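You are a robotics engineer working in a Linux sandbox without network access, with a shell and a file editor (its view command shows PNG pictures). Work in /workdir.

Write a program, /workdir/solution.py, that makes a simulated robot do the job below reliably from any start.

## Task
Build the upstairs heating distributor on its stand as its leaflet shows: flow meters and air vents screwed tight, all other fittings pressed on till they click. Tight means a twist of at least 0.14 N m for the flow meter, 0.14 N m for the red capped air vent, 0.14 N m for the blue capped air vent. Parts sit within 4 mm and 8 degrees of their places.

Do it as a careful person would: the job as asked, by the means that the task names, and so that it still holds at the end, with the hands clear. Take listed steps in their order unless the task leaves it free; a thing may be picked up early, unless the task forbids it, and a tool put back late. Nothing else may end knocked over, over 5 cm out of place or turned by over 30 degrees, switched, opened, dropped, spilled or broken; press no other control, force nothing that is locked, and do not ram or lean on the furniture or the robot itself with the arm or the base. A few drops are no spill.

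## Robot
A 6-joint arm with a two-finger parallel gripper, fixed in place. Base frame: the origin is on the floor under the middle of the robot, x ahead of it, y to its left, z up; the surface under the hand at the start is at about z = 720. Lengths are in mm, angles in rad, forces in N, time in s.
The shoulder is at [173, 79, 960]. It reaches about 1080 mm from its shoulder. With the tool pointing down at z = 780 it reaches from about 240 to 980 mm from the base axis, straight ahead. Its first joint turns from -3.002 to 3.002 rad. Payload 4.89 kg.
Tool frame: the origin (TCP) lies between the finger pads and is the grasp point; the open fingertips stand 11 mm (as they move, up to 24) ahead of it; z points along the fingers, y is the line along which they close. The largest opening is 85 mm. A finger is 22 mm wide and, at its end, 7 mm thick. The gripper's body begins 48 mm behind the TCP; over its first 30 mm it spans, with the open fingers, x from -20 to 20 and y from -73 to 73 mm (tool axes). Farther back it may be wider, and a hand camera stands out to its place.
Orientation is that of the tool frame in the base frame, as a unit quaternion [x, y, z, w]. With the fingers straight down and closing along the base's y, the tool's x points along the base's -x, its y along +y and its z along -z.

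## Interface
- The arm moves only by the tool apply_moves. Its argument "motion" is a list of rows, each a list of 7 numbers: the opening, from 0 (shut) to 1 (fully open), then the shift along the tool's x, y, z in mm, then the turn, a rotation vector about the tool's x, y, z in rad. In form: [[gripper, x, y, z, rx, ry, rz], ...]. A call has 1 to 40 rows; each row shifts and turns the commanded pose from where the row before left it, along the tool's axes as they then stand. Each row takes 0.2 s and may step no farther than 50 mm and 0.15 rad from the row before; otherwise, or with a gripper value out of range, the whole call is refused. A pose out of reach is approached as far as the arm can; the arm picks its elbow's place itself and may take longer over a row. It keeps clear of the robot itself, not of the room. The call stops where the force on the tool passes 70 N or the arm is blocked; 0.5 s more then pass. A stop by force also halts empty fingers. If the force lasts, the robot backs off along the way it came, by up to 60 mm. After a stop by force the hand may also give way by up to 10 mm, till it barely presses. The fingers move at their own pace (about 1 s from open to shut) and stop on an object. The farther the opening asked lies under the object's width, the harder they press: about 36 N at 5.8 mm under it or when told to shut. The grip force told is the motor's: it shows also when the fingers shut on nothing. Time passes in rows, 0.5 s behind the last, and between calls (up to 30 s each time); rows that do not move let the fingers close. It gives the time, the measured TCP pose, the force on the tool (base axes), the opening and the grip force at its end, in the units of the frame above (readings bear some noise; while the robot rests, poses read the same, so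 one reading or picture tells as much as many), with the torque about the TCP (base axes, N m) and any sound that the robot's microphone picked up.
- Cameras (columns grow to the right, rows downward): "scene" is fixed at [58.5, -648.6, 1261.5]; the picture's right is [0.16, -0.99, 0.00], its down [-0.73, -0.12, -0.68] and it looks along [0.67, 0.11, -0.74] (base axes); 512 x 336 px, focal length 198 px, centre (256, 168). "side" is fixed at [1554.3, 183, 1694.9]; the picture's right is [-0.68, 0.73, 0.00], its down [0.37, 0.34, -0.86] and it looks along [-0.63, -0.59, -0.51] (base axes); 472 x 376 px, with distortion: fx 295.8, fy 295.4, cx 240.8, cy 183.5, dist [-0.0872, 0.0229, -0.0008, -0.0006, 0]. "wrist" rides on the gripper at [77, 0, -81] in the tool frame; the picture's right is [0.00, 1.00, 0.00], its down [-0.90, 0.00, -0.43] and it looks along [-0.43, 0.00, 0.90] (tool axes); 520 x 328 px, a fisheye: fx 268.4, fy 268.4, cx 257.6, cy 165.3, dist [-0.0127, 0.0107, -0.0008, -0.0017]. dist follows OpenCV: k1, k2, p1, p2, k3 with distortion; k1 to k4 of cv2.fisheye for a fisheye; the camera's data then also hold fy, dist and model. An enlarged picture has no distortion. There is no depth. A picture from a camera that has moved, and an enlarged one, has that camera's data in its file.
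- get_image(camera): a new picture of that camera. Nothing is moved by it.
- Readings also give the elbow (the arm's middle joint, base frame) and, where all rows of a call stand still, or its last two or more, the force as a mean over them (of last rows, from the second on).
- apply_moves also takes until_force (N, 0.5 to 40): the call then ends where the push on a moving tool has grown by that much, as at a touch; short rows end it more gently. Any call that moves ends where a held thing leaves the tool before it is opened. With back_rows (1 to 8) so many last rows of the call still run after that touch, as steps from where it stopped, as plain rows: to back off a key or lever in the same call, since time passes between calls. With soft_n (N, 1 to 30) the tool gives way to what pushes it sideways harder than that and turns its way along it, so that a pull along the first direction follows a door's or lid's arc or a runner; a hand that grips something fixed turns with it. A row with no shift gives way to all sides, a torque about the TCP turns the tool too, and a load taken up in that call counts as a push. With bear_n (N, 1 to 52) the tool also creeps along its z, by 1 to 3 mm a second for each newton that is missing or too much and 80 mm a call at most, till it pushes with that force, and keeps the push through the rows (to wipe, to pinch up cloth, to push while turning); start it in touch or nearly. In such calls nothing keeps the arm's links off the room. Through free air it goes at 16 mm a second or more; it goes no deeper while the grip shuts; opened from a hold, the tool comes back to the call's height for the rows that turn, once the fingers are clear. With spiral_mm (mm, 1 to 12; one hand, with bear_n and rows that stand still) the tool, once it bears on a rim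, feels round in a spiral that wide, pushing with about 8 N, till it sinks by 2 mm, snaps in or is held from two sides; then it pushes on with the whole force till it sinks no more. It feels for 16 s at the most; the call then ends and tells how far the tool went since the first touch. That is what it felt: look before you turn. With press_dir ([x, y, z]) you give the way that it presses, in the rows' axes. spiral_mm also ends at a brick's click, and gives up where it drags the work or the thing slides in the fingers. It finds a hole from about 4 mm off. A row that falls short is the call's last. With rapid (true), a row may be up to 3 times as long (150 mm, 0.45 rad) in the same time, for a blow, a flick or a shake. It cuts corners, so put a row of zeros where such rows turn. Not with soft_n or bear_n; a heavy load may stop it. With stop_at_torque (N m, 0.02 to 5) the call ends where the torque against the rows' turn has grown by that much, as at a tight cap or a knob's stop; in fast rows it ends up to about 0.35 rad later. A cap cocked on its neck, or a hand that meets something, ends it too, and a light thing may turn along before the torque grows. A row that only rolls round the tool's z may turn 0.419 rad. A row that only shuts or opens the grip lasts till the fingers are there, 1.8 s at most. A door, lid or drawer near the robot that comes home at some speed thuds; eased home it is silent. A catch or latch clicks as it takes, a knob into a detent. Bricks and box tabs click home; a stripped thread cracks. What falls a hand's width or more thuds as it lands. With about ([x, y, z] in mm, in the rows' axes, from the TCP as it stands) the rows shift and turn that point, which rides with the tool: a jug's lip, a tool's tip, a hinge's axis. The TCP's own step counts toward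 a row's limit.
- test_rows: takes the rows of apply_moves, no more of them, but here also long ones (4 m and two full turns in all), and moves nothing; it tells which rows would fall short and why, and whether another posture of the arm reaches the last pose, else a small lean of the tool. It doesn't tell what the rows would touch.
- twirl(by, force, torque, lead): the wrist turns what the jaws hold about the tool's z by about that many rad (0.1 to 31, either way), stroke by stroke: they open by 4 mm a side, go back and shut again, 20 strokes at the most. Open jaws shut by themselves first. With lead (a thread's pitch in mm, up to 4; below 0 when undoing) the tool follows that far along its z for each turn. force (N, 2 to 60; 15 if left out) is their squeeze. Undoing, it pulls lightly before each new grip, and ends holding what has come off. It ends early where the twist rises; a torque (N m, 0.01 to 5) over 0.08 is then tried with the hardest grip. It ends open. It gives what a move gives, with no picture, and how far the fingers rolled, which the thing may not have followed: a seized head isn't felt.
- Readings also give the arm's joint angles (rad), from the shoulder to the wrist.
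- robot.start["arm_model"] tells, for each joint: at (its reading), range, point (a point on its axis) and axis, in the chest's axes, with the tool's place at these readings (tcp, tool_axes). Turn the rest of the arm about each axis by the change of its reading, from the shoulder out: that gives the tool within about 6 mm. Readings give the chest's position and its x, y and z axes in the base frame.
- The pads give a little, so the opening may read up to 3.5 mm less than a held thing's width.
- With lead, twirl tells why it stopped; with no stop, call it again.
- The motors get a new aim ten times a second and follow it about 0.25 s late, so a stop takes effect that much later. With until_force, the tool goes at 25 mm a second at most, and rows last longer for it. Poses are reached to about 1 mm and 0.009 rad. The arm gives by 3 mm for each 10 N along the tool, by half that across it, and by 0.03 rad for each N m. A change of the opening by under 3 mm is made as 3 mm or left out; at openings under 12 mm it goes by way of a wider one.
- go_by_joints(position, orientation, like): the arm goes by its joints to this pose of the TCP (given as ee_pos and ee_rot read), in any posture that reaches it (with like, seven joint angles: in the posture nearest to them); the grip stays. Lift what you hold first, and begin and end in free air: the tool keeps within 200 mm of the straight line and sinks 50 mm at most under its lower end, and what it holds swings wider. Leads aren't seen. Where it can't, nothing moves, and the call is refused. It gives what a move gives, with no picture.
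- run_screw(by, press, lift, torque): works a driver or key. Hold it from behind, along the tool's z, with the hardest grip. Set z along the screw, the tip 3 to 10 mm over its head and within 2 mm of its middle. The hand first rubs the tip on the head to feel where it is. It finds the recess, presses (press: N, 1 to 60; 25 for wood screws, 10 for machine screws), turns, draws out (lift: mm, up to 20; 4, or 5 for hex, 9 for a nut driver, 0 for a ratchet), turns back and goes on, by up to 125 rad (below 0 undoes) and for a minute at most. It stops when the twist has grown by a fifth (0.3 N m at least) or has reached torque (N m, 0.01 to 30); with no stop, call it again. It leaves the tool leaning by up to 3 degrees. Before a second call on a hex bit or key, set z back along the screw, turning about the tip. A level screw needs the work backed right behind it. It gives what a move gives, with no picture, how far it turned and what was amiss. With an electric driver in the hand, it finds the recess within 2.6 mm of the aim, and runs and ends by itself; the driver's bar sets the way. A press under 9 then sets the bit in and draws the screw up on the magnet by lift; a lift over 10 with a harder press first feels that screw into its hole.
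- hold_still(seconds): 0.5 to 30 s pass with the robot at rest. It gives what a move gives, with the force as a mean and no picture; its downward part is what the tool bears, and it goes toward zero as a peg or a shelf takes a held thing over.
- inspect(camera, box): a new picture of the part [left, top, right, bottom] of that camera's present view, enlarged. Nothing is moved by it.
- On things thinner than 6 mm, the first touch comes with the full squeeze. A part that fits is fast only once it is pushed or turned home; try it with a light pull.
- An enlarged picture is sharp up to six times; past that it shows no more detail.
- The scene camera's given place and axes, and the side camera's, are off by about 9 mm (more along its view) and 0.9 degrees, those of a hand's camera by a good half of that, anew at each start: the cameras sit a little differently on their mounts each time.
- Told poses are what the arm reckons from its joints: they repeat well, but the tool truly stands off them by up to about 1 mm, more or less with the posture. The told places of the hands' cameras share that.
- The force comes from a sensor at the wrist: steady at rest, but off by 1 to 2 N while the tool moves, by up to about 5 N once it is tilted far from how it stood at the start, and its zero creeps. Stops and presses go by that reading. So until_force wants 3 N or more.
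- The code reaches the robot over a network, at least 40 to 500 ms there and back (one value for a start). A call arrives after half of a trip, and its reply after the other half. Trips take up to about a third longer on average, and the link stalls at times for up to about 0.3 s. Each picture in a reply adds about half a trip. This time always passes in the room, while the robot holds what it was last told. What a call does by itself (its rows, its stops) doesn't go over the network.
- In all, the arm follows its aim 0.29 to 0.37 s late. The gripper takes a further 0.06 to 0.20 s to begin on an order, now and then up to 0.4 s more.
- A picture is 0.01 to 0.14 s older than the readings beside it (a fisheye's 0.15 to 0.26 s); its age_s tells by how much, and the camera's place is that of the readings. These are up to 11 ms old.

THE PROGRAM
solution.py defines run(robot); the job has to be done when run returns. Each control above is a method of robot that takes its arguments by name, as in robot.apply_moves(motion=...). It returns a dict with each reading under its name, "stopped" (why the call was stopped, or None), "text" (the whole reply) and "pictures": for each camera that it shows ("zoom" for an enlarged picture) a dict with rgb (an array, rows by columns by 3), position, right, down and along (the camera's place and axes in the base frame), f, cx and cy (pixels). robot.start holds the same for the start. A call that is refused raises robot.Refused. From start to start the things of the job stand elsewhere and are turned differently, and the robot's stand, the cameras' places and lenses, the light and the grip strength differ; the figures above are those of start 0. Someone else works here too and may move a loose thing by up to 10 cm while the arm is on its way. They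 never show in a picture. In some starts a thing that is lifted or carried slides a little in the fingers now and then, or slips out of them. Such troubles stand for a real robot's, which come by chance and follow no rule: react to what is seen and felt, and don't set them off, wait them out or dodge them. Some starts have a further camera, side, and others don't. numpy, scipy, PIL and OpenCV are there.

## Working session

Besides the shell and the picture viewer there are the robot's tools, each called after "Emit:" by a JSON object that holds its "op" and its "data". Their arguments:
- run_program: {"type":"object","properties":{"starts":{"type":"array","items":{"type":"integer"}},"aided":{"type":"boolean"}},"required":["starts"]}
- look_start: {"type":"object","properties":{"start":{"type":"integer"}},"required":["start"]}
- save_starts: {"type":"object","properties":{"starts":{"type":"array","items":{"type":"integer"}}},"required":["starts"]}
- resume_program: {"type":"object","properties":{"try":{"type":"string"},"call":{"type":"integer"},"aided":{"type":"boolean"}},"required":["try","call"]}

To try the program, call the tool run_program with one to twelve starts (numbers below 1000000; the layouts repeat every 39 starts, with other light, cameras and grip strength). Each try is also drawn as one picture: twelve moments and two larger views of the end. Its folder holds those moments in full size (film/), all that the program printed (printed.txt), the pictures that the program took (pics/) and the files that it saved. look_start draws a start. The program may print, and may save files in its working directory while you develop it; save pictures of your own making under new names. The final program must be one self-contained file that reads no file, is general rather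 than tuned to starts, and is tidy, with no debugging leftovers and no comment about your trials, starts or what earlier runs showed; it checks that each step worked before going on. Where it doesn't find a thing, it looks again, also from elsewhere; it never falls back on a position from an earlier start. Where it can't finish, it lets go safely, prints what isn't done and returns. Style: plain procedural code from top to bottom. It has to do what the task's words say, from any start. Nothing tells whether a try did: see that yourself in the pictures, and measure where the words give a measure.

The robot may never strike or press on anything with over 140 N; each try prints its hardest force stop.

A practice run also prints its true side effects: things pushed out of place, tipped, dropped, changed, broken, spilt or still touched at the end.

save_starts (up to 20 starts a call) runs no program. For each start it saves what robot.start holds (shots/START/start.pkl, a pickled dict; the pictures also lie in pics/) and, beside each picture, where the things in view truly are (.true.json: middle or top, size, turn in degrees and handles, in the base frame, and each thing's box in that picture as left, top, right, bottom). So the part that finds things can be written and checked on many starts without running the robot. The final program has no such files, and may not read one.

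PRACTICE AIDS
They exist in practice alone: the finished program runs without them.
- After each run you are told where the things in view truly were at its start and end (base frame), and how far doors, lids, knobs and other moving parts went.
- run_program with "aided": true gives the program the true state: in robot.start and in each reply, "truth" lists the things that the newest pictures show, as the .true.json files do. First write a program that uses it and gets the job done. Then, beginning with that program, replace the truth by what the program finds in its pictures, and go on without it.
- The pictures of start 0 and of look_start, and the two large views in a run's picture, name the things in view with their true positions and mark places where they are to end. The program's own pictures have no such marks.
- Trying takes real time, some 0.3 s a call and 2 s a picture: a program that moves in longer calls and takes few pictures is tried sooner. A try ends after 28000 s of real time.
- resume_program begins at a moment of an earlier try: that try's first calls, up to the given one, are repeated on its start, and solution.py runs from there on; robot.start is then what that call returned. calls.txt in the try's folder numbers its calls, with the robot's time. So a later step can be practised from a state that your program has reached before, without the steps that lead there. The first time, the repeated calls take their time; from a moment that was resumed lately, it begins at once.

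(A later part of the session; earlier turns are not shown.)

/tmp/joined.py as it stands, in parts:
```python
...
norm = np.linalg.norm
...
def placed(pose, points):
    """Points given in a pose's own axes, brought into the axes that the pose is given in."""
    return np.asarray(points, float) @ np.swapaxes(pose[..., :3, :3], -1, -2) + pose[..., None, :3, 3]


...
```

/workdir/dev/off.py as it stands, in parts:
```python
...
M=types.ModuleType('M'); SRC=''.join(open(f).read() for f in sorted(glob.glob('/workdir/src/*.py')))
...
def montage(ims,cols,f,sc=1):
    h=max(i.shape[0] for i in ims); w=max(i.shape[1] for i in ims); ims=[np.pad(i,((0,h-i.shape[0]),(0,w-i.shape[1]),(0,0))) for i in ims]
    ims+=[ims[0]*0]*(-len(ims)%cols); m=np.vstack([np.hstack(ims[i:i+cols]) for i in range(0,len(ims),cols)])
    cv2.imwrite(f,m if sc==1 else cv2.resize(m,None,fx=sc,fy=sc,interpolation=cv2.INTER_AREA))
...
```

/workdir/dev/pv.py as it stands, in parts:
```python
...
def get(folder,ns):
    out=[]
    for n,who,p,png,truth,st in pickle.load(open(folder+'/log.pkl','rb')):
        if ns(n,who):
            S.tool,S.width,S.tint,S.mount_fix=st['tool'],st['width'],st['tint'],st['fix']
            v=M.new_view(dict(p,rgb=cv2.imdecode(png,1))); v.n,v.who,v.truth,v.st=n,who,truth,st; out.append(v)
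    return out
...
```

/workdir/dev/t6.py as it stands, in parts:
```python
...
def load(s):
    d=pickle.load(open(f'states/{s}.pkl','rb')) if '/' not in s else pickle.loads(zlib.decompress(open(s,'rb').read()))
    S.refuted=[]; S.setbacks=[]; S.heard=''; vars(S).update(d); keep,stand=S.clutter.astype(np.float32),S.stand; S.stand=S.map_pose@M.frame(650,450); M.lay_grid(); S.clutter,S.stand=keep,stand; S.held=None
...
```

```bash
cd /workdir && cat src/g_work.py dev/harness.py dev/build.py
```

```text
# ------------------------------------------------------------------------------------------------------ handling

THREAD_PITCH, THREAD_TURN, TIGHT = 2, 18.5, .2      # mm, rad from the first bite to the stop, N m
SHIFTS = (0, 1.5, -1.5, 3, -3)                      # where a thing is tried that doesn't go in at once
RIM = 9.5                                           # a fitting that stops higher over its seat is on the stud's rim


def take(move, view):
    """Comes down over a part, shuts the fingers on it and lifts it."""
    part, grasp = move.part, move.grasp
    S.opening = grasp.width + grasp.spare
    travel(backed_off(part.pose @ grasp.pose, STANDOFF))
    confirm(part, [view, picture(165 if family(part.kind) == 'bar' else 130)])
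    goal = part.pose @ grasp.pose
    if norm(turn_between(S.aim, goal)) > .4:
        raise RuntimeError(f'the {part.kind} is not turned as it seemed')
    sweep(backed_off(goal, STANDOFF - 10))
    if lower(goal, 7, 3) > 2.5:
        raise RuntimeError(f'a finger met something beside the {part.kind}')
    grip(grasp.width - 8)
    if not grasp.width - 4.5 < S.width < grasp.width + 2.5:
        grip(max(S.width + 8, grasp.width + grasp.spare))
        refute(part)
        raise RuntimeError(f'the fingers did not shut on the {part.kind} as they should')
    missed = (inv(S.tool) @ goal)[:3, 3]
    S.held, S.hold = part, frame(missed[0], 0, missed[2]) @ inv(grasp.held)
    back_off(STANDOFF)


def let_go(pose):
    """Opens the fingers, leaves the load at a pose and rises."""
    S.held.pose, S.held = pose, None
    grip(S.width + 10)
    back_off(STANDOFF)


def bring(goal):
    """Carries the load over a pose and tells where the tool has to go to put it there."""
    travel(backed_off(goal @ inv(S.hold), 45 if family(S.held.kind) == 'bar' else 30))
    S.heard = ''
    return goal @ inv(S.hold)


def set_down(pose):
    """Puts the load down on the table."""
    goal = bring(pose)
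    if lower(goal, 4, 6, 5) > 7 and lower(goal, 8, 6, 5) > 7 and pose is not S.held.pose:
        raise RuntimeError(f'something lies where the {S.held.kind} was to go')
    let_go(pose)


def hop_down(goal, force, beyond, hop=7):
    """Lifts the load a little, moves it over a goal close by and lowers it there. Tells how far above it ends."""
    if height_over(goal) < 25:
        sweep(backed_off(goal, height_over(goal) + hop))
    return lower(goal, force, 12, beyond)


def feel_along(goal, way, rim):
    """Lowers the load gently, and while it stops on a rim, again a little to either side. Ends at the deepest goal."""
    heights = []
    for shift in SHIFTS:
        heights.append(hop_down(frame(*shift * way) @ goal, 10, 8))
        if heights[-1] < rim:
            break
    deepest = frame(*SHIFTS[np.argmin(heights)] * way) @ goal
    if min(heights) < heights[-1]:
        hop_down(deepest, 10, 8)
    return deepest


def lay_in(bar):
    """Lowers a bar into its cradles, feeling along where a collar catches on one of them."""
    seat = next(seat_pose(seat) for seat in SEATS if seat[0] == bar.kind)
    feel_along(bring(seat), seat[:3, 0], 3.5)
    let_go(seat)
    bar.fitted = measure_bar(bar, seat)
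    if not bar.fitted:
        raise RuntimeError(f'the {bar.kind} does not lie right in its cradles')


def rake(part, most):
    """Draws a fitting nearer with the bar in the hand, if a stroke costs no more. It then has to be found again."""
    map_room(part)
    stroke = best_stroke(part, S.hold)
    if stroke.cost > most:
        return
    travel(backed_off(stroke.start, STANDOFF))
    if lower(stroke.start, 6, 6) < 3:
        expected = frame(*stroke.length * stroke.way) @ part.pose
        S.clutter = np.maximum(S.clutter, height_map(solids_of(SHAPES[part.kind], expected)))
        part.pose, part.last_seen = None, middle(part) + stroke.length * stroke.way
        follow(frame(*np.outer(stroke.way, np.arange(3, stroke.length + 16, 3))) @ stroke.start, until_force=6)
        sweep(frame(*-8 * stroke.way) @ S.aim)
    back_off(STANDOFF)


def clicked():
    return max(S.heard.rfind('snap'), S.heard.rfind('click')) > S.heard.rfind('pop')


def find_stud(goal):
    """Lowers the load onto its stud, feeling round if it stops on the rim. Gives the tool's goal as it was felt."""
    if lower(goal, 10, 15, 3) < RIM or clicked():
        return goal
    follow(np.array([S.aim] * 3), bear_n=10, spiral_mm=5, press_dir=(-UP @ S.aim[:3, :3]).tolist())
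    if height_over(goal) > RIM + 1 and not clicked():
        raise RuntimeError(f'the {S.held.kind} did not find its stud')
    return backed_off(S.tool, -height_over(goal))


def push_home(part, seat):
    """Pushes with the shut fingertips on the top of a fitting that sits on its seat."""
    top = placed(seat, [(0, 0, 16 if family(part.kind) == 'handle' else 2 * MIDDLE[part.kind][2])])[0]
    goal = frame(*top - S.aim[:3, 3]) @ S.aim @ frame(z=-finger_reach(0))
    grip(0)
    sweep(backed_off(goal, 20))
    lower(goal, 38, 8, 18)
    back_off(STANDOFF)


def press_on(part, seat):
    """Presses the load onto its seat till it clicks; with the fingertips if it slides in the grip first.

    A clip has no stud to guide it: it is felt over its cradle, and pressed at several places along the bar.
    """
    clip, goal = part.kind == 'clip', bring(seat)
    goal = feel_along(goal, seat[:3, 1], 7.5) if clip else find_stud(goal)
    for shift in SHIFTS if clip else [0]:
        if not clicked():
            hop_down(frame(*shift * seat[:3, 0]) @ goal, 26, 11, 7 if clip else 3)
    if height_over(goal) > 7 and not clicked():
        raise RuntimeError(f'the {part.kind} does not go down on its seat')
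    let_go(seat)
    if not clicked():
        push_home(part, seat)
    part.fitted = clicked()
    if not part.fitted:
        raise RuntimeError(f'the {part.kind} did not click')


def twirl(by):
    """Turns the fitting on its thread. Tells whether the twist has grown till it is tight."""
    note(S.robot.twirl(by=by, force=15, torque=TIGHT, lead=THREAD_PITCH * np.sign(by)))
    S.opening = S.width
    return 'torque asked for' in (S.reply['stopped'] or '')


def screw_on(part, seat):
    """Sets the load on its thread and turns it till it is tight. One that binds early is turned back off."""
    goal, wide = find_stud(bring(seat)), S.width + 10
    S.held, part.pose, rolled = None, seat, 0
    for by in (3, 31, 31):
        tight = twirl(by)
        rolled += S.reply['fingers rolled']
        if tight:
            break
        S.opening = max(S.width, wide)
        height = goal[2, 3] + max(THREAD_TURN - rolled, 0) * THREAD_PITCH / (2 * np.pi)
        move_freely(np.array([S.aim, backed_off(S.aim, height - S.aim[2, 3])]))
    part.fitted = tight and rolled > .6 * THREAD_TURN
    if tight and not part.fitted:
        twirl(-rolled - 2)
        grip(wide)
    back_off(STANDOFF)
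    if not part.fitted:
        raise RuntimeError(f'the {part.kind} did not screw down')


def carry_out(move, view):
    kind = family(move.part.kind)
    take(move, view)
    if not move.final:
        set_down(move.goal)
    elif kind == 'bar':
        lay_in(move.part)
    elif kind in SCREWED:
        screw_on(move.part, move.goal)
    else:
        press_on(move.part, move.goal)


def move_part(part, seat, move):
    """Looks at a part, plans its move anew from what is seen, and makes it. Tells whether there was a way."""
    view = recheck(part, part.pose @ move.grasp.pose if move else None)
    move = view and plan(part, seat)
    if move:
        carry_out(move, view)
    return bool(move) or not view


def recover():
    """Gets the hand empty and clear after a setback.

    A bar that it holds goes on the stand, and a fitting back where it was; if that keeps failing, straight down.
    """
    back_off(STANDOFF)
    if S.held and S.upsets > 2:
        lower(backed_off(S.aim, TOP - S.aim[2, 3]), 5, 30)
        let_go(S.tool @ S.hold)
    elif S.held and family(S.held.kind) == 'bar':
        lay_in(S.held)
    elif S.held:
        set_down(S.held.pose)
    S.upsets = 0


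def mislaid():
    """The parts that have gone from where they were last seen and haven't been looked for yet."""
    return [part for part in S.parts if part.pose is None and part.last_seen is not None]


def make_room(part, radius):
    """Moves the nearest loose fitting round a part away. Tells whether there was one that could be moved."""
    others = sorted(loose_parts(), key=lambda other: norm(middle(other) - middle(part)))[1:]
    for other in [other for other in others if norm(middle(other) - middle(part)) < radius]:
        move = plan(other)
        if move and move_part(other, None, move):
            return True
    return False


def advance(seat):
    """Does the next thing that it takes to fill a seat."""
    kind, pose = seat[0], seat_pose(seat)
    loose = [part for part in loose_parts() if part.kind == kind]
    if mislaid() or not loose:
        search((mislaid() + [part for part in S.parts if part.kind == kind and part.pose is None])[0])
        return
    options = [(part, plan(part, pose)) for part in loose]
    part, move = min(options, key=lambda option: option[1].cost if option[1] else np.inf)
    if not move_part(part, pose, move) and not make_room(part, 130):
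        raise RuntimeError(f'the fingers find no way to the {kind}')


def draw_in():
    """Does the next thing that it takes to get all fittings near, by hand or with the return bar as a rake."""
    bar = S.parts[1]
    if mislaid() or not bar.fitted:
        advance(SEATS[1])
        return
    far = sorted(filter(lies_far, loose_parts()), key=lambda part: distance_out(middle(part)))
    for part in far:
        move = plan_fetching(part)
        if move and move_part(part, None, move):
            return
    if not recheck(far[0], None) or plan_fetching(far[0]):
        return
    move = plan_raking(bar, far[0])
    if (move is None or move.cost > 12) and make_room(far[0], 170):
        return
    move = move or next(filter(None, (plan_raking(bar, part) for part in far[1:])), None)
    if move is None:
        raise RuntimeError(f'the {far[0].kind} is out of reach')
    bar.fitted = False
    view = recheck(bar, bar.pose @ move.grasp.pose)
    if view:
        take(move, view)
        for part in far:
            rake(part, max(move.cost + 2, 13))
        lay_in(bar)


def persist(action, done, attempts):
    """Repeats an action till it is done, recovering from each setback. Tells whether it got done."""
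    for _ in range(attempts):
        try:
            if S.upsets:
                recover()
            if done():
                return True
            action()
        except (RuntimeError, S.robot.Refused) as setback:
            print(f'Setback: {setback}.')
            S.upsets += 1
            S.setbacks.append(S.heading_for)
    return done()


def clear_site():
    """Moves the loose fittings away that the distributor would hem in."""
    for part in loose_parts():
        persist(lambda: move_part(part, None, plan(part)), lambda: part.pose is None or not hemmed_in(part), 3)


def fill_seat(seat):
    return persist(lambda: advance(seat), lambda: is_filled(seat), 16)


def assemble():
    """Goes through the leaflet's steps, and tells whether all got done. No step is begun before the last is whole."""
    for step in STEPS:
        clear_site()
        if not all([fill_seat(seat) for seat in step]):
            return False
        if step is STEPS[0]:
            persist(draw_in, lambda: S.parts[1].fitted and not mislaid() and not any(map(lies_far, loose_parts())), 32)
            if not fill_seat(SEATS[1]):
                return False
    return True


def run(robot):
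    S.robot, S.held, S.opening, S.heard, S.upsets, S.setbacks = robot, None, 85, '', 0, []
    S.tint, S.mount_fix, S.refuted, S.surveyed = None, np.eye(4), [], False
    S.parts = [SimpleNamespace(kind=kind, pose=None, last_seen=None, fitted=False) for kind, _, _ in SEATS]
    note(robot.start)
    S.heading_for = S.tool
    done = persist(survey, lambda: S.surveyed, 3) and assemble()
    persist(rise, lambda: S.aim[2, 3] > TOP + 400, 5)
    if not done:
        print('Not done. Still to be put on:', ', '.join(part.kind for part in S.parts if not part.fitted))


# ===== dev harness
import pickle, base64, zlib, os, sys, traceback
np.set_printoptions(precision=1, suppress=True, linewidth=200)
LOG = []; TRACE = open('trace.txt', 'w')
def tr(*a): print(*a, file=TRACE, flush=True)
PLAIN = ('hardest press of base, trunk or arm so far','stops so far','t','ee_pos','ee_rot','ft_force','torque','width','finger_force','joint angles','elbow','chest position','chest axes','mean force',"joints allow a turn about the tool's z of")
class Spy:
    def __init__(s, robot): s.r, s.start, s.Refused, s.n = robot, robot.start, robot.Refused, OPT.get('call', 0)
    def __getattr__(s, name):
        def call(**kw):
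            r = getattr(s.r, name)(**kw); s.n += 1
            who = [f.name for f in traceback.extract_stack()[:-1] if f.name not in ('follow','move_freely','call','run','_run','assemble','fill_seat','carry_out','wrapped','persist','<lambda>','advance','move_part') and f.filename.endswith('solution.py')]
            who = '/'.join(who[-3:])
            if 'truth' in r: S.truth = r['truth']
            if name == 'inspect':
                p = r['pictures']['zoom']
                state = dict(tool=S.tool, width=S.width, held=S.held and S.held.kind, hold=getattr(S, 'hold', None), fix=S.mount_fix, tint=S.tint, stand=getattr(S, 'stand', None), parts=[(q.kind, q.pose, q.fitted) for q in S.parts])
                LOG.append((s.n, who, {k: v for k, v in p.items() if k != 'rgb'}, cv2.imencode('.png', np.ascontiguousarray(p['rgb'], np.uint8))[1], r.get('truth'), state))
                tr(s.n, who, 'picture', truth_of(S.held.kind, S.tool @ S.hold, True) if S.held else '')
            elif 't' in r:
                extra = ['STOP' if 'changed by as much' in l else l[:260] for l in r['text'].split('\n') if l.split(':')[0] not in PLAIN and l]
                tr(s.n, who, len(kw.get('motion', [])), {k: v for k, v in kw.items() if k not in ('motion', 'press_dir')} or '', 't', r['t'], r['ee_pos'], 'F', r['ft_force'], 'T', r['torque'], 'w', r['width'], *extra)
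            return r
        return call
NAMES = {'clip':'saddle clip','meter':'flow meter','red vent':'red capped air vent','blue vent':'blue capped air vent','actuator':'valve actuator','red dial':'red dial thermometer','blue dial':'blue dial thermometer'}
def truth_of(kind, pose, tool=False):
    c = placed(pose, [MIDDLE[kind]])[0]
    tt = [x for x in getattr(S, 'truth', []) if x['name'] == NAMES.get(kind, kind) or ('handle' in kind and 'handle' in x['name'] and kind.split()[0] in x['name'])]
    if not tt: return f'{kind}: no truth'
    x = min(tt, key=lambda x: norm(c - x['centre'])); e = x['centre'] - c
    ax = pose[:3, 2] if abs(pose[2, 2]) < .7 else pose[:3, 0]
    return f"{kind}: truth-belief {e @ S.tool[:3, :3] if tool else e} yaw {x['yaw']} vs {np.degrees(np.arctan2(ax[1], ax[0])):.0f} tilt {x['tilt']} vs {np.degrees(np.arccos(pose[2, 2].clip(-1, 1))):.0f}"
def wrap(name, after=None, before=None):
    f = globals()[name]
    def wrapped(*a, **k):
        if before: before(*a)
        r = f(*a, **k)
        if after: after(r, *a)
        return r
    globals()[name] = wrapped
def state():
    d = {k: v for k, v in vars(S).items() if k not in ('robot', 'room', 'heights', 'grid', 'reply', 'truth', 'filled', 'views')}
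    d['clutter'] = S.clutter.round().astype(np.uint16)
    return zlib.compress(pickle.dumps(d))
def checkpoint(*a): open(f'state_{S.robot.n:04d}.bin', 'wb').write(state()); tr('=== checkpoint', S.robot.n, a[0][0] if a else '', 'cpu', round(time.process_time()), 'wall', round(time.time() - T0))
wrap('fill_seat', before=checkpoint)
wrap('recheck', after=lambda r, part, *a: tr('   recheck', r is not None, truth_of(part.kind, part.pose) if part.pose is not None else None))
wrap('measure_bar', after=lambda r, bar, seat: bar.pose is not None and tr('   bar', r, (inv(S.stand) @ bar.pose)[:3, 3], truth_of(bar.kind, bar.pose)))
wrap('search', after=lambda r, part: tr('!!! search', part.kind, part.pose is not None and (placed(inv(S.stand), [middle(part)])[0], truth_of(part.kind, part.pose))))
wrap('draw_in', before=checkpoint)
wrap('rake', before=lambda p, most: tr('--- rake', p.kind, placed(inv(S.stand), [middle(p)])[0], round(distance_out(middle(p))), 'axis', (inv(S.stand) @ p.pose)[:3, 2]), after=lambda r, p, most: p.pose is None and tr('--- raked to', placed(inv(S.stand), [p.last_seen])[0], S.info))
wrap('best_stroke', after=lambda r, *a: setattr(S, 'info', (round(r.cost, 1), getattr(r, 'info', None))))
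wrap('lower', after=lambda r, *a: tr('   above', round(r, 1)))
wrap('carry_out', before=lambda m, view: tr('--- move', m.part.kind, 'final' if m.final else 'to spot', 'cost', round(m.cost, 1), 'w', m.grasp.width, m.grasp.spare, 'swing', round(m.grasp.swing / DEG), 'from', placed(inv(S.stand), [middle(m.part)])[0], 'to', (inv(S.stand) @ m.goal)[:3, 3]))
_print = print
def print(*a, **k):
    _print(*a, **k)
    if 'file' not in k: tr('!!!', *a)
_run = run; T0 = time.time()
def run(robot):
    spy = Spy(robot)
    try:
        if 'state' in OPT:
            d = pickle.loads(zlib.decompress(base64.b64decode(OPT['state']))); S.refuted, S.upsets = [], 0; vars(S).update(d); S.robot = spy
            keep, stand = S.clutter.astype(np.float32), S.stand; S.stand = S.map_pose @ frame(650, 450); lay_grid(); S.clutter, S.stand = keep, stand
            note(robot.start, S.aim)
            exec(OPT.get('code', 'assemble()'), globals())
        else:
            exec(OPT.get('pre', ''), globals())
            _run(spy)
    except (Exception, SystemExit):
        print(traceback.format_exc()[-900:])
    finally:
        pickle.dump(LOG, open('log.pkl', 'wb'))
        print('filled', sum(p.fitted for p in S.parts), 't', S.reply['t'], 'cpu', round(time.process_time()), 'wall', round(time.time() - T0))
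# build.py [final] [state=FILE] [pre=CODE] [code=CODE]
import sys,glob,base64,re
src=''.join(open(f).read() for f in sorted(glob.glob('/workdir/src/*.py')))
if 'final' not in sys.argv:
    opt=dict(a.split('=',1) for a in sys.argv[1:])
    if 'state' in opt:
        opt['call']=int(re.search(r'state_(\d+)',opt['state']).group(1)); opt['state']=base64.b64encode(open(opt['state'],'rb').read()).decode()
    src+='\nOPT = '+repr(opt)+'\n'+open('/workdir/dev/harness.py').read()
compile(src,'solution.py','exec'); open('/workdir/solution.py','w').write(src); print(len(src.splitlines()),'lines')
```

```bash
cd /workdir && cat dev/tv.py dev/pv.py dev/t13.py dev/t12.py dev/t6.py && ls runs | tail -30
```

```text
# compact trace: tv.py folder [from] [to]
import sys,re
a=int(sys.argv[2]) if len(sys.argv)>2 else 0; b=int(sys.argv[3]) if len(sys.argv)>3 else 1e9; n=0; out=''
for l in open(sys.argv[1]+'/trace.txt'):
    l=re.sub(r' +',' ',l.rstrip()); m=re.match(r'(\d+) (\S+)',l)
    if m: n=int(m[1])
    if not a<=n<=b: continue
    l=re.sub(r' hardest press of base, trunk or arm so far: \d+ N| stops so far: \d+','',l).replace('stopped in row 3: it sank and bears again, or is held from two sides; the commanded pose is now the measured one','SANK').replace('truth-belief ','').replace('[ ','[').replace(' ]',']')
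    if l.startswith('==='): out+='\n='+l[14:].split(' cpu')[0]
    elif l.startswith('---'): out+=f'\n  {n} '+re.sub(r' -?[\d.]+\]',']',l[9:]).replace('cost ','c').replace('swing ','sw')
    elif l.startswith('!!!'): out+=f'\n  {n} '+l
    elif l.startswith(' recheck'): out+=(f' | rc{n} '+('' if 'True' in l else 'FALSE ')+(l.split(':')[-1] if 'truth' not in l else '')) if ('False' in l or '-v' in sys.argv) else ''
    elif l.startswith(' above'): out+=' ^'+l[7:]
    elif l.startswith(' bar'): out+='\n '+l[:4]+l[4:9]+l[l.index('['):].split(' yaw')[0]
    elif m:
        if 'bring/picture' in l and 'no truth' not in l: out+=' | hand'+l.split(':')[-1].replace(' vs ','/')
        if 'take/grip' in l: out+=' w'+l.split(' w ')[1]
        if 'heard' in l: out+=' '+l[l.index('heard'):][:40]
        if 'left' in l.split(' w ')[-1] : out+=f' [{n} {m[2]} LEFT]'
        if 'lead' in l: out+=f'\n     {n} twirl z'+re.search(r'([\d.]+)\] F',l)[1]+l.split(' w ')[1][:230]
        if 'spiral' in l: out+=' spiral'+l.split(' w ')[1].replace('the tool went since the first touch:','')
print(out)
# picture viewer: pv.py folder:call,call ...  [-o overlay] [-p paints] [c=cols] [s=scale]
import sys; sys.path.insert(0,'dev')
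from off import *
def get(folder,ns):
    out=[]
    for n,who,p,png,truth,st in pickle.load(open(folder+'/log.pkl','rb')):
        if ns(n,who):
            S.tool,S.width,S.tint,S.mount_fix=st['tool'],st['width'],st['tint'],st['fix']
            v=M.new_view(dict(p,rgb=cv2.imdecode(png,1))); v.n,v.who,v.truth,v.st=n,who,truth,st; out.append(v)
    return out
def restore(v):
    st=v.st; S.mount_fix,S.stand,S.tint,S.tool,S.held=st['fix'],st['stand'],st['tint'],st['tool'],None
    S.parts=[types.SimpleNamespace(kind=k,pose=p,fitted=f) for k,p,f in st['parts']]
if __name__=='__main__':
    ims=[]; o=dict(a.split('=') for a in sys.argv[1:] if '=' in a)
    for a in sys.argv[1:]:
        if ':' not in a: continue
        f,ns=a.split(':'); ns=[int(x) for x in ns.split(',')]
        for v in get('runs/'+f.replace('s','_start'),lambda n,w:n in ns):
            restore(v); im=v.rgb[...,::-1].copy()
            if '-o' in sys.argv:
                overlay(v,M.known_solids(),im)
                if v.st['held']: overlay(v,M.solids_of(M.SHAPES[v.st['held']],v.tool@v.st['hold']),im,(255,0,255))
            cv2.putText(im,f'{f}:{v.n}',(5,20),0,.7,(255,255,0),2); ims.append(im)
            if '-p' in sys.argv: ims.append(paintim(v))
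    montage(ims,int(o.get('c',3)),'view/a.png',float(o.get('s',1)))
# where the arm was when it leant on something: t13.py run call ...
import sys; sys.path.insert(0,'dev')
from t12 import *
import glob,re
def state_before(run,call):
    fs=sorted(glob.glob(run+'/state_*.bin')); return ([f for f in fs if int(f[-8:-4])<=call] or fs[:1])[-1]
if __name__=='__main__':
  ims=[]
  for a in sys.argv[1:]:
    r,call=a.split(':'); run='runs/'+r.replace('s','_start'); call=int(call); load(state_before(run,call))
    log=[l for l in pickle.load(open(run+'/log.pkl','rb')) if l[0]<call][-1]; tool=log[5]['tool'].copy()
    line=[l for l in open(run+'/trace.txt') if l.startswith(f'{call} ')][0]; tool[:3,3]=eval(re.search(r' t [\d.]+ (\[.*?\])',line)[1])
    im=mapim(); post=M.posture_of(tool); c,rad=M.arm_balls(post); g=M.room_at(c)-rad; k=np.argsort(g)[:3]
    print(a,'posture',post.round(2),'span %.0f'%M.span_of(post),'gaps',[(int(i),round(g[i],1),M.placed(np.linalg.inv(S.stand),[c[i]])[0].round().tolist()) for i in k],'top',S.heights.max())
    for p,q in zip(c,rad): cv2.circle(im,px(p),int(q/2.5*2),(255,255,255),1)
    ims.append(im[:420,200:900])
  montage(ims,2,'view/a.png')
# picture of a layout's map with the reach of lying meters
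import sys; sys.path.insert(0,'dev')
from t6 import *
def seat_bars():
    for p,seat in zip(S.parts[:2],M.SEATS):
        q=M.placed(np.linalg.inv(p.pose),S.grid); S.clutter[(abs(q[...,1])<32)&(q[...,0]>-260)&(q[...,0]<195)&(abs(abs(q[...,0])-102)>14)&(S.clutter<70)]=0
        k=(abs(q[...,:2]-(-35,0))<(220,45)).all(-1)&(S.clutter<75); S.clutter[k]=S.clutter[k].clip(0,20)
        p.pose=M.seat_pose(seat); p.fitted=True
def mapim(k=2):
    M.map_room(); im=heat(S.heights); im[~S.table[::-1]&(S.heights[::-1]==0)]=(60,60,60)
    return cv2.resize(im,None,fx=k,fy=k,interpolation=cv2.INTER_NEAREST)
def px(p,k=2):
    c=M.on_map(np.asarray(p,float)); return int(c[0]*k),int((S.grid.shape[0]-c[1])*k)
if __name__=='__main__':
    ims=[]
    for s in sys.argv[1:]:
        load(s); seat_bars(); im=mapim(); parts=S.parts; S.parts=parts[:2]; M.map_room()
        for x in range(-100,450,50):
            for y in range(-280,-120,35):
                c=M.placed(S.stand,[(x,y,0)])[0]
                if M.distance_out(c)<900 or M.distance_out(c)>1040: continue
                for a in np.arange(6)*np.pi/6:
                    p=types.SimpleNamespace(kind='meter',pose=M.resting('meter',c[0],c[1],a,np.pi/2)); g=M.grasps_of(p)
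                    d=np.array([np.cos(a),np.sin(a),0])*14; cost=g[0].cost if g else 99
                    cv2.line(im,px(c-d),px(c+d),(0,255,0) if cost<12 else (0,255,255) if cost<40 else (0,0,255),1)
        for r in (900,950,1000): cv2.circle(im,px(M.SHOULDER),int(r/2.5*2),(255,255,255),1)
        ims.append(im[140:680,120:1000])
    montage(ims,2,'view/a.png')
# offline planning test on saved survey states: t6.py N...
import sys; sys.path.insert(0,'dev')
from off import *
import zlib
cv2.setNumThreads(1)
def load(s):
    d=pickle.load(open(f'states/{s}.pkl','rb')) if '/' not in s else pickle.loads(zlib.decompress(open(s,'rb').read()))
    S.refuted=[]; S.setbacks=[]; S.heard=''; vars(S).update(d); keep,stand=S.clutter.astype(np.float32),S.stand; S.stand=S.map_pose@M.frame(650,450); M.lay_grid(); S.clutter,S.stand=keep,stand; S.held=None
def sp(c): return M.placed(np.linalg.inv(S.stand),[c])[0,:2].round()
class Fake:
    t=0
    def apply_moves(s,motion,**kw):
        T=S.aim.copy()
        for r in motion:
            assert np.linalg.norm(r[1:4])<50 and np.linalg.norm(r[4:])<.15,r
            D=np.eye(4); D[:3,3]=r[1:4]; D[:3,:3]=Rot.from_rotvec(r[4:]).as_matrix(); T=T@D
        s.t+=.2*len(motion)+.7
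        return dict(ee_pos=T[:3,3],ee_rot=Rot.from_matrix(T[:3,:3]).as_quat(),width=S.opening+(8 if S.held else 0),stopped=None,text='')
def do(m):
    p,g=m.part,m.grasp; txt=f" {p.kind[:5]}{'>' if not m.final else '='}{m.cost:.0f}"+('' if m.final or m.goal[2,2]>.9 else 'L')
    try:
        M.look_at(M.middle(p),300 if 'bar' in p.kind else 200,100,p.pose@g.pose); S.opening=g.width+g.spare
        M.travel(M.backed_off(p.pose@g.pose,M.STANDOFF)); S.held,S.hold=p,np.linalg.inv(g.held); S.width=g.width; S.opening=g.width-8
        M.travel(M.backed_off(m.goal@g.held,45 if 'bar' in p.kind else 30))
    except RuntimeError as e: txt+=' !!'+str(e)
    if m.final and M.family(p.kind) in M.SCREWED:
        M.map_room(p); c=M.clearance(m.goal@g.pose@M.frame(yaw=M.ALL_ROUND),g.width+14); c=c[c>-90].min()
        if c<-1.5: txt+=f'(twirl {c:.0f})'
    if 'bar' in p.kind:
        q=M.placed(np.linalg.inv(p.pose),S.grid); S.clutter[(abs(q[...,1])<32)&(q[...,0]>-260)&(q[...,0]<195)&(abs(abs(q[...,0])-102)>14)&(S.clutter<70)]=0
    S.held=None; p.pose=m.goal; p.fitted=m.final; S.aim=S.tool=M.backed_off(m.goal@g.held,M.STANDOFF)
    return txt
def dry():
    S.robot=Fake(); S.opening=85; M.picture=lambda half: None; M.bare_table=lambda v,g: np.zeros(g.shape[:2],bool); out=''; n=0; t=time.time()
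    for step in M.STEPS:
        for p in M.loose_parts():
            if M.hemmed_in(p):
                m=M.plan(p); out+=' RESCUE'+(do(m) if m else f' {p.kind} {sp(M.middle(p))} NO PLAN'); n+=1
        for seat in step:
            kind=seat[0]; txt=''; worst=0
            for k in range(5):
                loose=[p for p in M.loose_parts() if p.kind==kind]; moves=[M.plan(p,M.seat_pose(seat)) for p in loose]
                if not any(moves):
                    p=[p for p in S.parts if p.kind==kind and not p.fitted][0]; worst=99
                    txt+=f' {kind} NO PLAN '+str(None if p.pose is None else (sp(M.middle(p)),np.linalg.norm((M.middle(p)-M.SHOULDER)[:2]).round())); p.pose=M.seat_pose(seat); p.fitted=True; break
                m=min(filter(None,moves),key=lambda m:m.cost); txt+=do(m); n+=1; worst=max(worst,m.cost-(0 if m.final else 10 if m.goal[2,2]>.9 else 28))
                if m.final: break
            if worst>18 or k>2 or '!' in txt or '(' in txt or '-v' in sys.argv: out+=' |'+txt
    print(n,'moves; travel %.0f cpu %.0f'%(S.robot.t,time.time()-t),out,flush=True)
if __name__=='__main__':
    for s in sys.argv[1:]:
        if s[0]!='-': load(s); print(s,end=': '); dry()
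026_start27
026_start28
026_start31
027_start20
028_start20
029_start20
030_start13
030_start17
030_start19
030_start20
030_start21
030_start32
030_start33
030_start34
030_start35
030_start36
030_start37
030_start38
031_start79
031_start82
031_start83
031_start84
031_start86
031_start87
031_start88
031_start89
031_start90
031_start92
031_start93
031_start94
```

```bash
cd /workdir && python dev/tv.py runs/031_start83 | head -70 | cut -c1-260; cat runs/031_start83/printed.txt | head -40
```

```text
 | rc45 FALSE  recheck False None
  47 actuator to spot c36.0 w 40 16 sw90 from [-37.3 103.4] to [277.4 129.] ^-0.3 w39.6 ^0.1
= 57 flow bar
  61 !!! search clip (array([-196.8, 107.5, 11.5]), 'clip: [2. 0.4 -0.5] yaw -46.0 vs -46 tilt 0 vs 0')
  63 flow bar final c1.1 w 32 16 sw0 from [-32.3 -150.9] to [-0. 45.] ^0.1 w32.0 ^-1.9
  bar True[-1.2 44.8 62.] flow bar: [1.3 0.9 -3.5]
= 77 return bar
  79 return bar final c0.0 w 32 16 sw0 from [-33. -213.8] to [0. -45.] ^-0.3 w32.0 [86 lay_in/bring/travel LEFT]
  86 !!! Setback: the return bar left the fingers.
  136 !!! search return bar False
  176 !!! search return bar False
  216 !!! search return bar False
  256 !!! search return bar False
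  296 !!! search return bar False
  336 !!! search return bar False
  376 !!! search return bar False
  416 !!! search return bar False
  456 !!! search return bar False
  496 !!! search return bar False
  536 !!! search return bar False
  576 !!! search return bar False
  616 !!! search return bar False
  656 !!! search return bar False
  696 !!! search return bar False
  697 !!! Not done. Still to be put on: return bar, clip, clip, clip, clip, blue vent, red vent, meter, meter, meter, meter, actuator, actuator, actuator, actuator, blue handle, red handle, blue dial, red dial
  697 !!! filled 1 t 1324.9 cpu 77 wall 1750
Setback: the return bar left the fingers.
Not done. Still to be put on: return bar, clip, clip, clip, clip, blue vent, red vent, meter, meter, meter, meter, actuator, actuator, actuator, actuator, blue handle, red handle, blue dial, red dial
filled 1 t 1324.9 cpu 77 wall 1750
```

```bash
cd /workdir && python dev/tt.py 031s83 77 100 | cut -c1-220; python dev/pv.py 031s83:78,85,88,90,92,94 c=3 s=.7; ls runs/031_start83 runs/031_start83/film; cat dev/tt.py; cat dev/off.py
```

```text
77 measure_bar/look_at/picture picture
 bar True [-1.2 44.8 62. ] flow bar:  [ 1.3 0.9 -3.5] yaw 45.0 vs 45 tilt 0 vs 0
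=== checkpoint 77 return bar cpu 50 wall 416
78 recheck/look_at/travel 12 t 190.5 [796.7, -409.1, 902.4] F [-0.2, 0.1, 1.0] w 85.2
79 recheck/look_at/picture picture
 recheck True return bar:  [ 1.2 0.5 -4.2] yaw 45.0 vs 45 tilt 0 vs 0
--- move return bar final cost 0.0 w 32 16 swing 0 from [ -33. -213.8 34.2] to [ 0. -45. 29.5]
80 take/travel 2 t 193.1 [790.9, -415.8, 820.4] F [-0.1, 0.5, 0.3] w 48.4
81 take/picture picture
82 take/sweep 1 t 194.8 [790.5, -415.5, 810.5] F [-0.2, 0.4, 0.4] w 48.4
83 take/lower 9 {uf: 7} t 197.9 [790.8, -416.0, 760.3] F [0.1, 0.5, 1.3] w 48.4
 above -0.3
84 take/grip 1 t 200.2 [790.9, -416.1, 760.4] F [-0.7, 0.9, 2.1] w 32.0
85 take/back_off 5 t 202.8 [790.7, -415.6, 821.0] F [-0.2, 0.6, -6.7] w 32.0
86 lay_in/bring/travel 6 t 204.9 [670.4, -296.2, 826.5] F [0.3, 0.5, 1.4] w 24.0 stopped in row 6: the held thing left the tool
!!! Setback: the return bar left the fingers.
87 recover/back_off 5 t 207.6 [670.5, -296.3, 885.4] F [-1.0, 0.4, 0.6] w 24.0
88 search/look_at/travel 4 t 209.2 [694.9, -272.2, 1012.0] F [-1.9, -0.2, 0.8] w 85.2
89 search/look_at/picture picture
90 search/look_at/travel 12 t 213.6 [696.3, -222.8, 952.4] F [-1.1, 0.6, 1.4] w 85.2
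91 search/look_at/picture picture
92 search/look_at/travel 12 t 218.0 [706.7, -260.7, 929.6] F [0.3, 0.6, 1.3] w 85.2
93 search/look_at/picture picture
94 search/look_at/travel 34 t 226.7 [741.2, -309.1, 879.2] F [-1.0, 0.6, 0.7] w 85.2
95 search/look_at/picture picture
96 scan/rise/sweep 7 t 229.8 [680.9, -273.0, 1200.4] F [-1.3, 0.4, 0.5] w 85.2
97 scan/view_from/sweep 40 t 238.5 [465.0, -561.8, 1118.2] F [1.7, 1.6, 0.3] w 85.2
98 scan/view_from/sweep 6 t 240.5 [419.2, -590.7, 1113.7] F [0.7, 0.6, 0.2] w 85.2
99 scan/view_from/picture picture
100 scan/view_from/sweep 4 t 242.8 [525.0, -485.2, 1113.8] F [1.3, 0.0, 1.0] w 85.2

runs/031_start83:
calls.txt
film
film.png
log.pkl
pics
printed.txt
solution.py
state_0057.bin
state_0077.bin
trace.txt

runs/031_start83/film:
00_0s.png
01_44s.png
02_108s.png
03_141s.png
04_209s.png
05_305s.png
06_429s.png
07_597s.png
08_819s.png
09_964s.png
10_1134s.png
11_1325s.png
# raw trace lines: tt.py 019s9 from to
import sys,re
f='runs/'+sys.argv[1].replace('s','_start'); n=0
for a,b in zip(sys.argv[2::2],sys.argv[3::2]):
  for l in open(f+'/trace.txt'):
    l=re.sub(r' +',' ',l.rstrip()); m=re.match(r'(\d+) (\S+)',l)
    if m: n=int(m[1])
    if int(a)<=n<=int(b):
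        l=re.sub(r' hardest press of base, trunk or arm so far: \d+ N| stops so far: \d+','',l).replace('; the commanded pose is now the measured one','').replace('the tool went since the first touch','went').replace('it sank and bears again, or is held from two sides','SANK').replace("'",'').replace('until_force','uf').replace('truth-belief','')
        print(re.sub(r' T \[.*?\]','',l)[:300] if '-T' not in sys.argv else l[:300])
  print()
# offline helpers: load the source parts as one module
import sys,glob,types,pickle,time,numpy as np,cv2
from scipy.spatial.transform import Rotation as Rot
np.set_printoptions(precision=2,suppress=True,linewidth=200)
M=types.ModuleType('M'); SRC=''.join(open(f).read() for f in sorted(glob.glob('/workdir/src/*.py')))
open('/tmp/joined.py','w').write(SRC); exec(compile(SRC,'/tmp/joined.py','exec'),M.__dict__); S=M.S
NAMES={'saddle clip':'clip','flow meter':'meter','red capped air vent':'red vent','blue capped air vent':'blue vent','valve actuator':'actuator','flow bar':'flow bar','return bar':'return bar','red dial thermometer':'red dial','blue dial thermometer':'blue dial'}
def overlay(view,solids,im=None,col=(0,255,255)):
    im=view.rgb[...,::-1].copy() if im is None else im
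    for c,p in solids:
        cv2.polylines(im,[cv2.convexHull(np.round(M.pixels(view,c)*16).clip(-9e4,9e4).astype(np.int32))],True,col,1,cv2.LINE_AA,4)
    return im
PAL=np.array([[0,160,0],[0,0,255],[255,60,0],[0,180,255],[255,255,255],[130,130,130],[120,0,120],[0,0,0]],float)
def paintim(view): return np.clip(view.paints.astype(float)/100@PAL,0,255).astype(np.uint8)
def montage(ims,cols,f,sc=1):
    h=max(i.shape[0] for i in ims); w=max(i.shape[1] for i in ims); ims=[np.pad(i,((0,h-i.shape[0]),(0,w-i.shape[1]),(0,0))) for i in ims]
    ims+=[ims[0]*0]*(-len(ims)%cols); m=np.vstack([np.hstack(ims[i:i+cols]) for i in range(0,len(ims),cols)])
    cv2.imwrite(f,m if sc==1 else cv2.resize(m,None,fx=sc,fy=sc,interpolation=cv2.INTER_AREA))
def heat(H): return cv2.applyColorMap(np.clip(np.sqrt(H[::-1].clip(0)/300)*255,0,255).astype(np.uint8),cv2.COLORMAP_TURBO)
def views_of(folder):
    "all logged pictures of a run as views, with call number, caller, truth and state"
    out=[]
    for n,who,p,png,truth,st in pickle.load(open(folder+'/log.pkl','rb')):
        S.tool,S.width,S.tint,S.mount_fix=st['tool'],st['width'],st['tint'],st['fix']
        v=M.new_view(dict(p,rgb=cv2.imdecode(png,1))); v.n,v.who,v.truth,v.st=n,who,truth,st; out.append(v)
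    return outTraceback (most recent call last):
  File "/workdir/dev/pv.py", line 26, in <module>
    montage(ims,int(o.get('c',3)),'view/a.png',float(o.get('s',1)))
    ~~~~~~~^^^^^^^^^^^^^^^^^^^^^^^^^^^^^^^^^^^^^^^^^^^^^^^^^^^^^^^^
  File "/workdir/dev/off.py", line 16, in montage
    h=max(i.shape[0] for i in ims); w=max(i.shape[1] for i in ims); ims=[np.pad(i,((0,h-i.shape[0]),(0,w-i.shape[1]),(0,0))) for i in ims]
ValueError: max() iterable argument is empty
```

View /workdir/view/a.png

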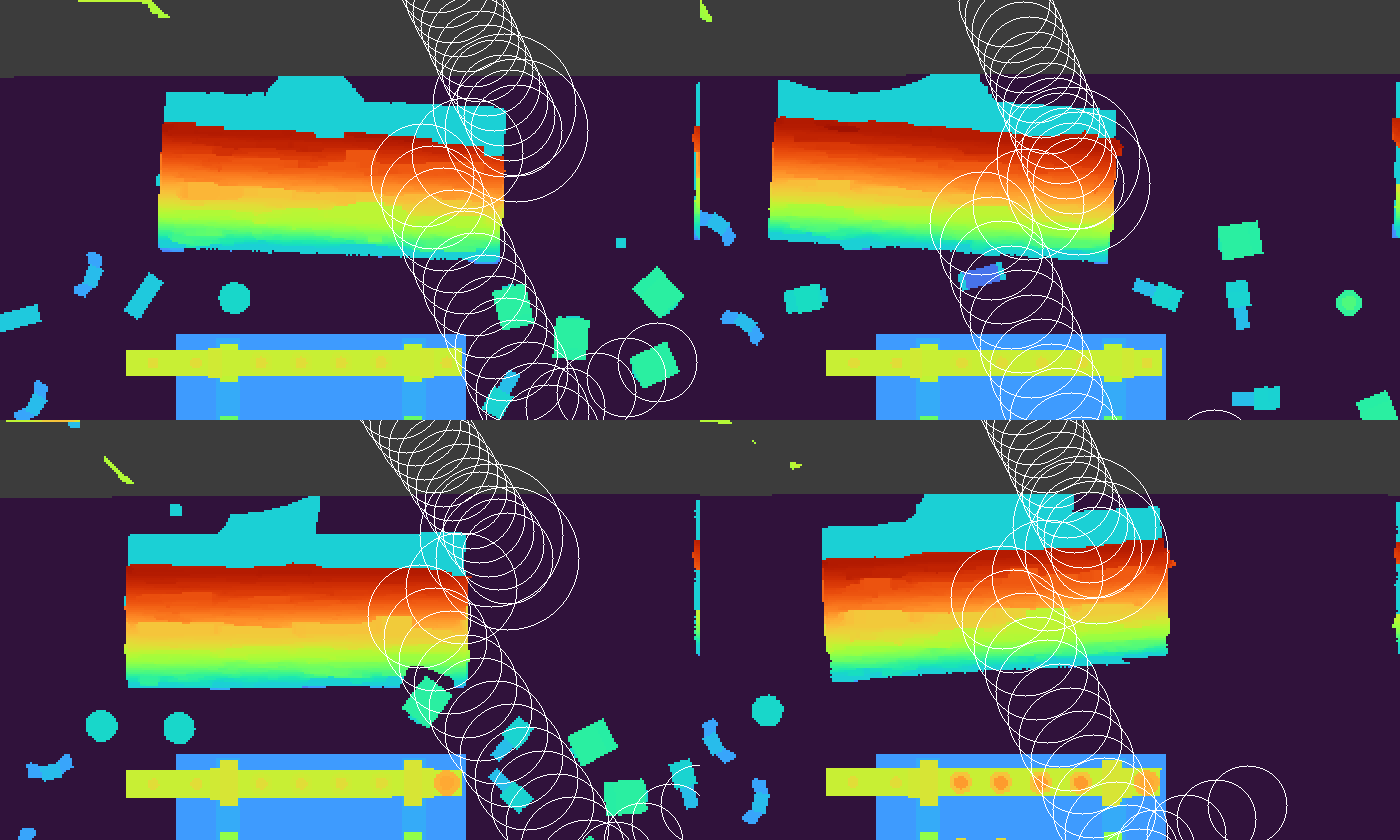

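```bash
cd /workdir && python dev/pv.py 031s83:89,91,93,95 c=2 s=.9
```

```text
(no output)
```

View /workdir/view/a.png

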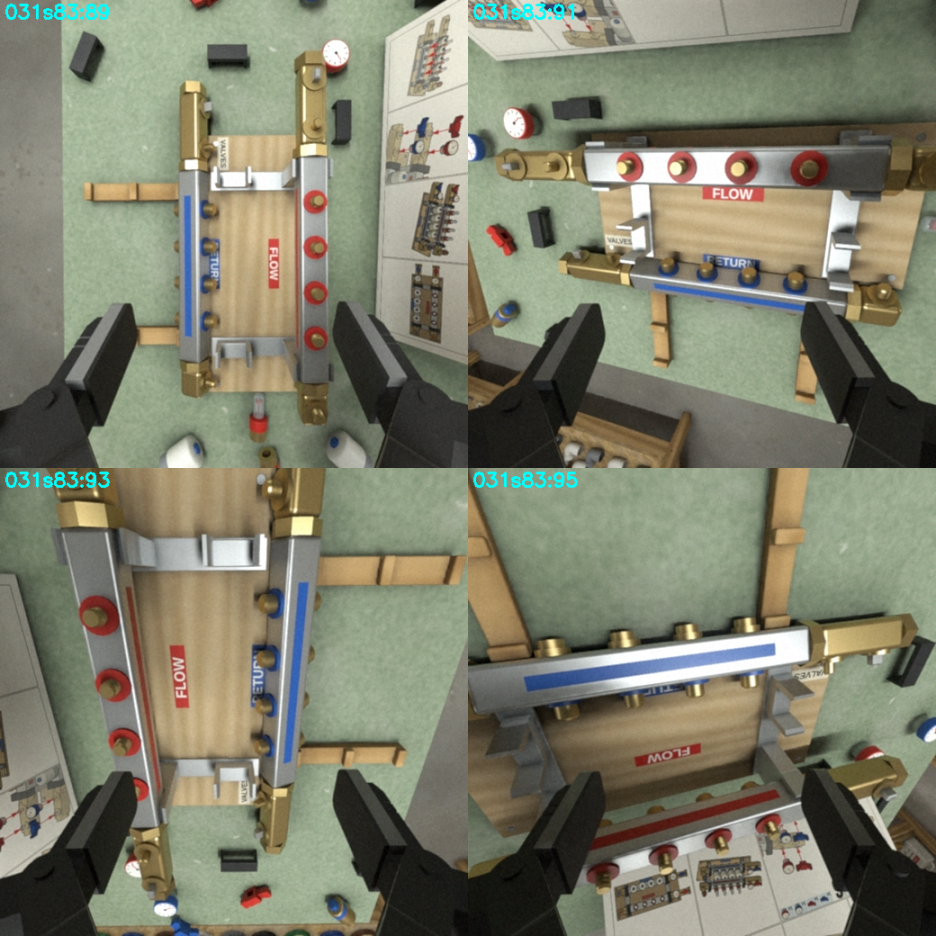

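```bash
cd /workdir && cat > dev/t14.py <<'EOF'
# pictures that see a bar from a side: t14.py run kind side(+1/-1)
import sys; sys.path.insert(0,'dev')
from pv import *
ims=[]
for a in sys.argv[1:]:
    r,k,side=a.split(':'); best=[]
    for n,who,p,png,truth,st in pickle.load(open('runs/'+r.replace('s','_start')+'/log.pkl','rb')):
        pose=st['parts'][int(k)][1]
        if pose is None: continue
        c=M.placed(pose,[(0,0,16)])[0]; e=np.array(p['position'])-c; d=np.linalg.norm(e)
        if -e@p['along']/d>.85: best.append((int(side)*(e@pose[:3,1])/d-d/1000,n))
    n=max(best)[1]; v=get('runs/'+r.replace('s','_start'),lambda m,w:m==n)[0]; im=v.rgb[...,::-1].copy(); cv2.putText(im,f'{a}:{n}',(5,20),0,.7,(255,255,0),2); ims.append(im)
montage(ims,3,'view/a.png',.8)
EOF
python dev/t14.py 031s84:0:1 031s84:1:1 031s86:0:1 031s86:1:1 031s87:0:1 031s87:1:1
```

```text
(no output)
```

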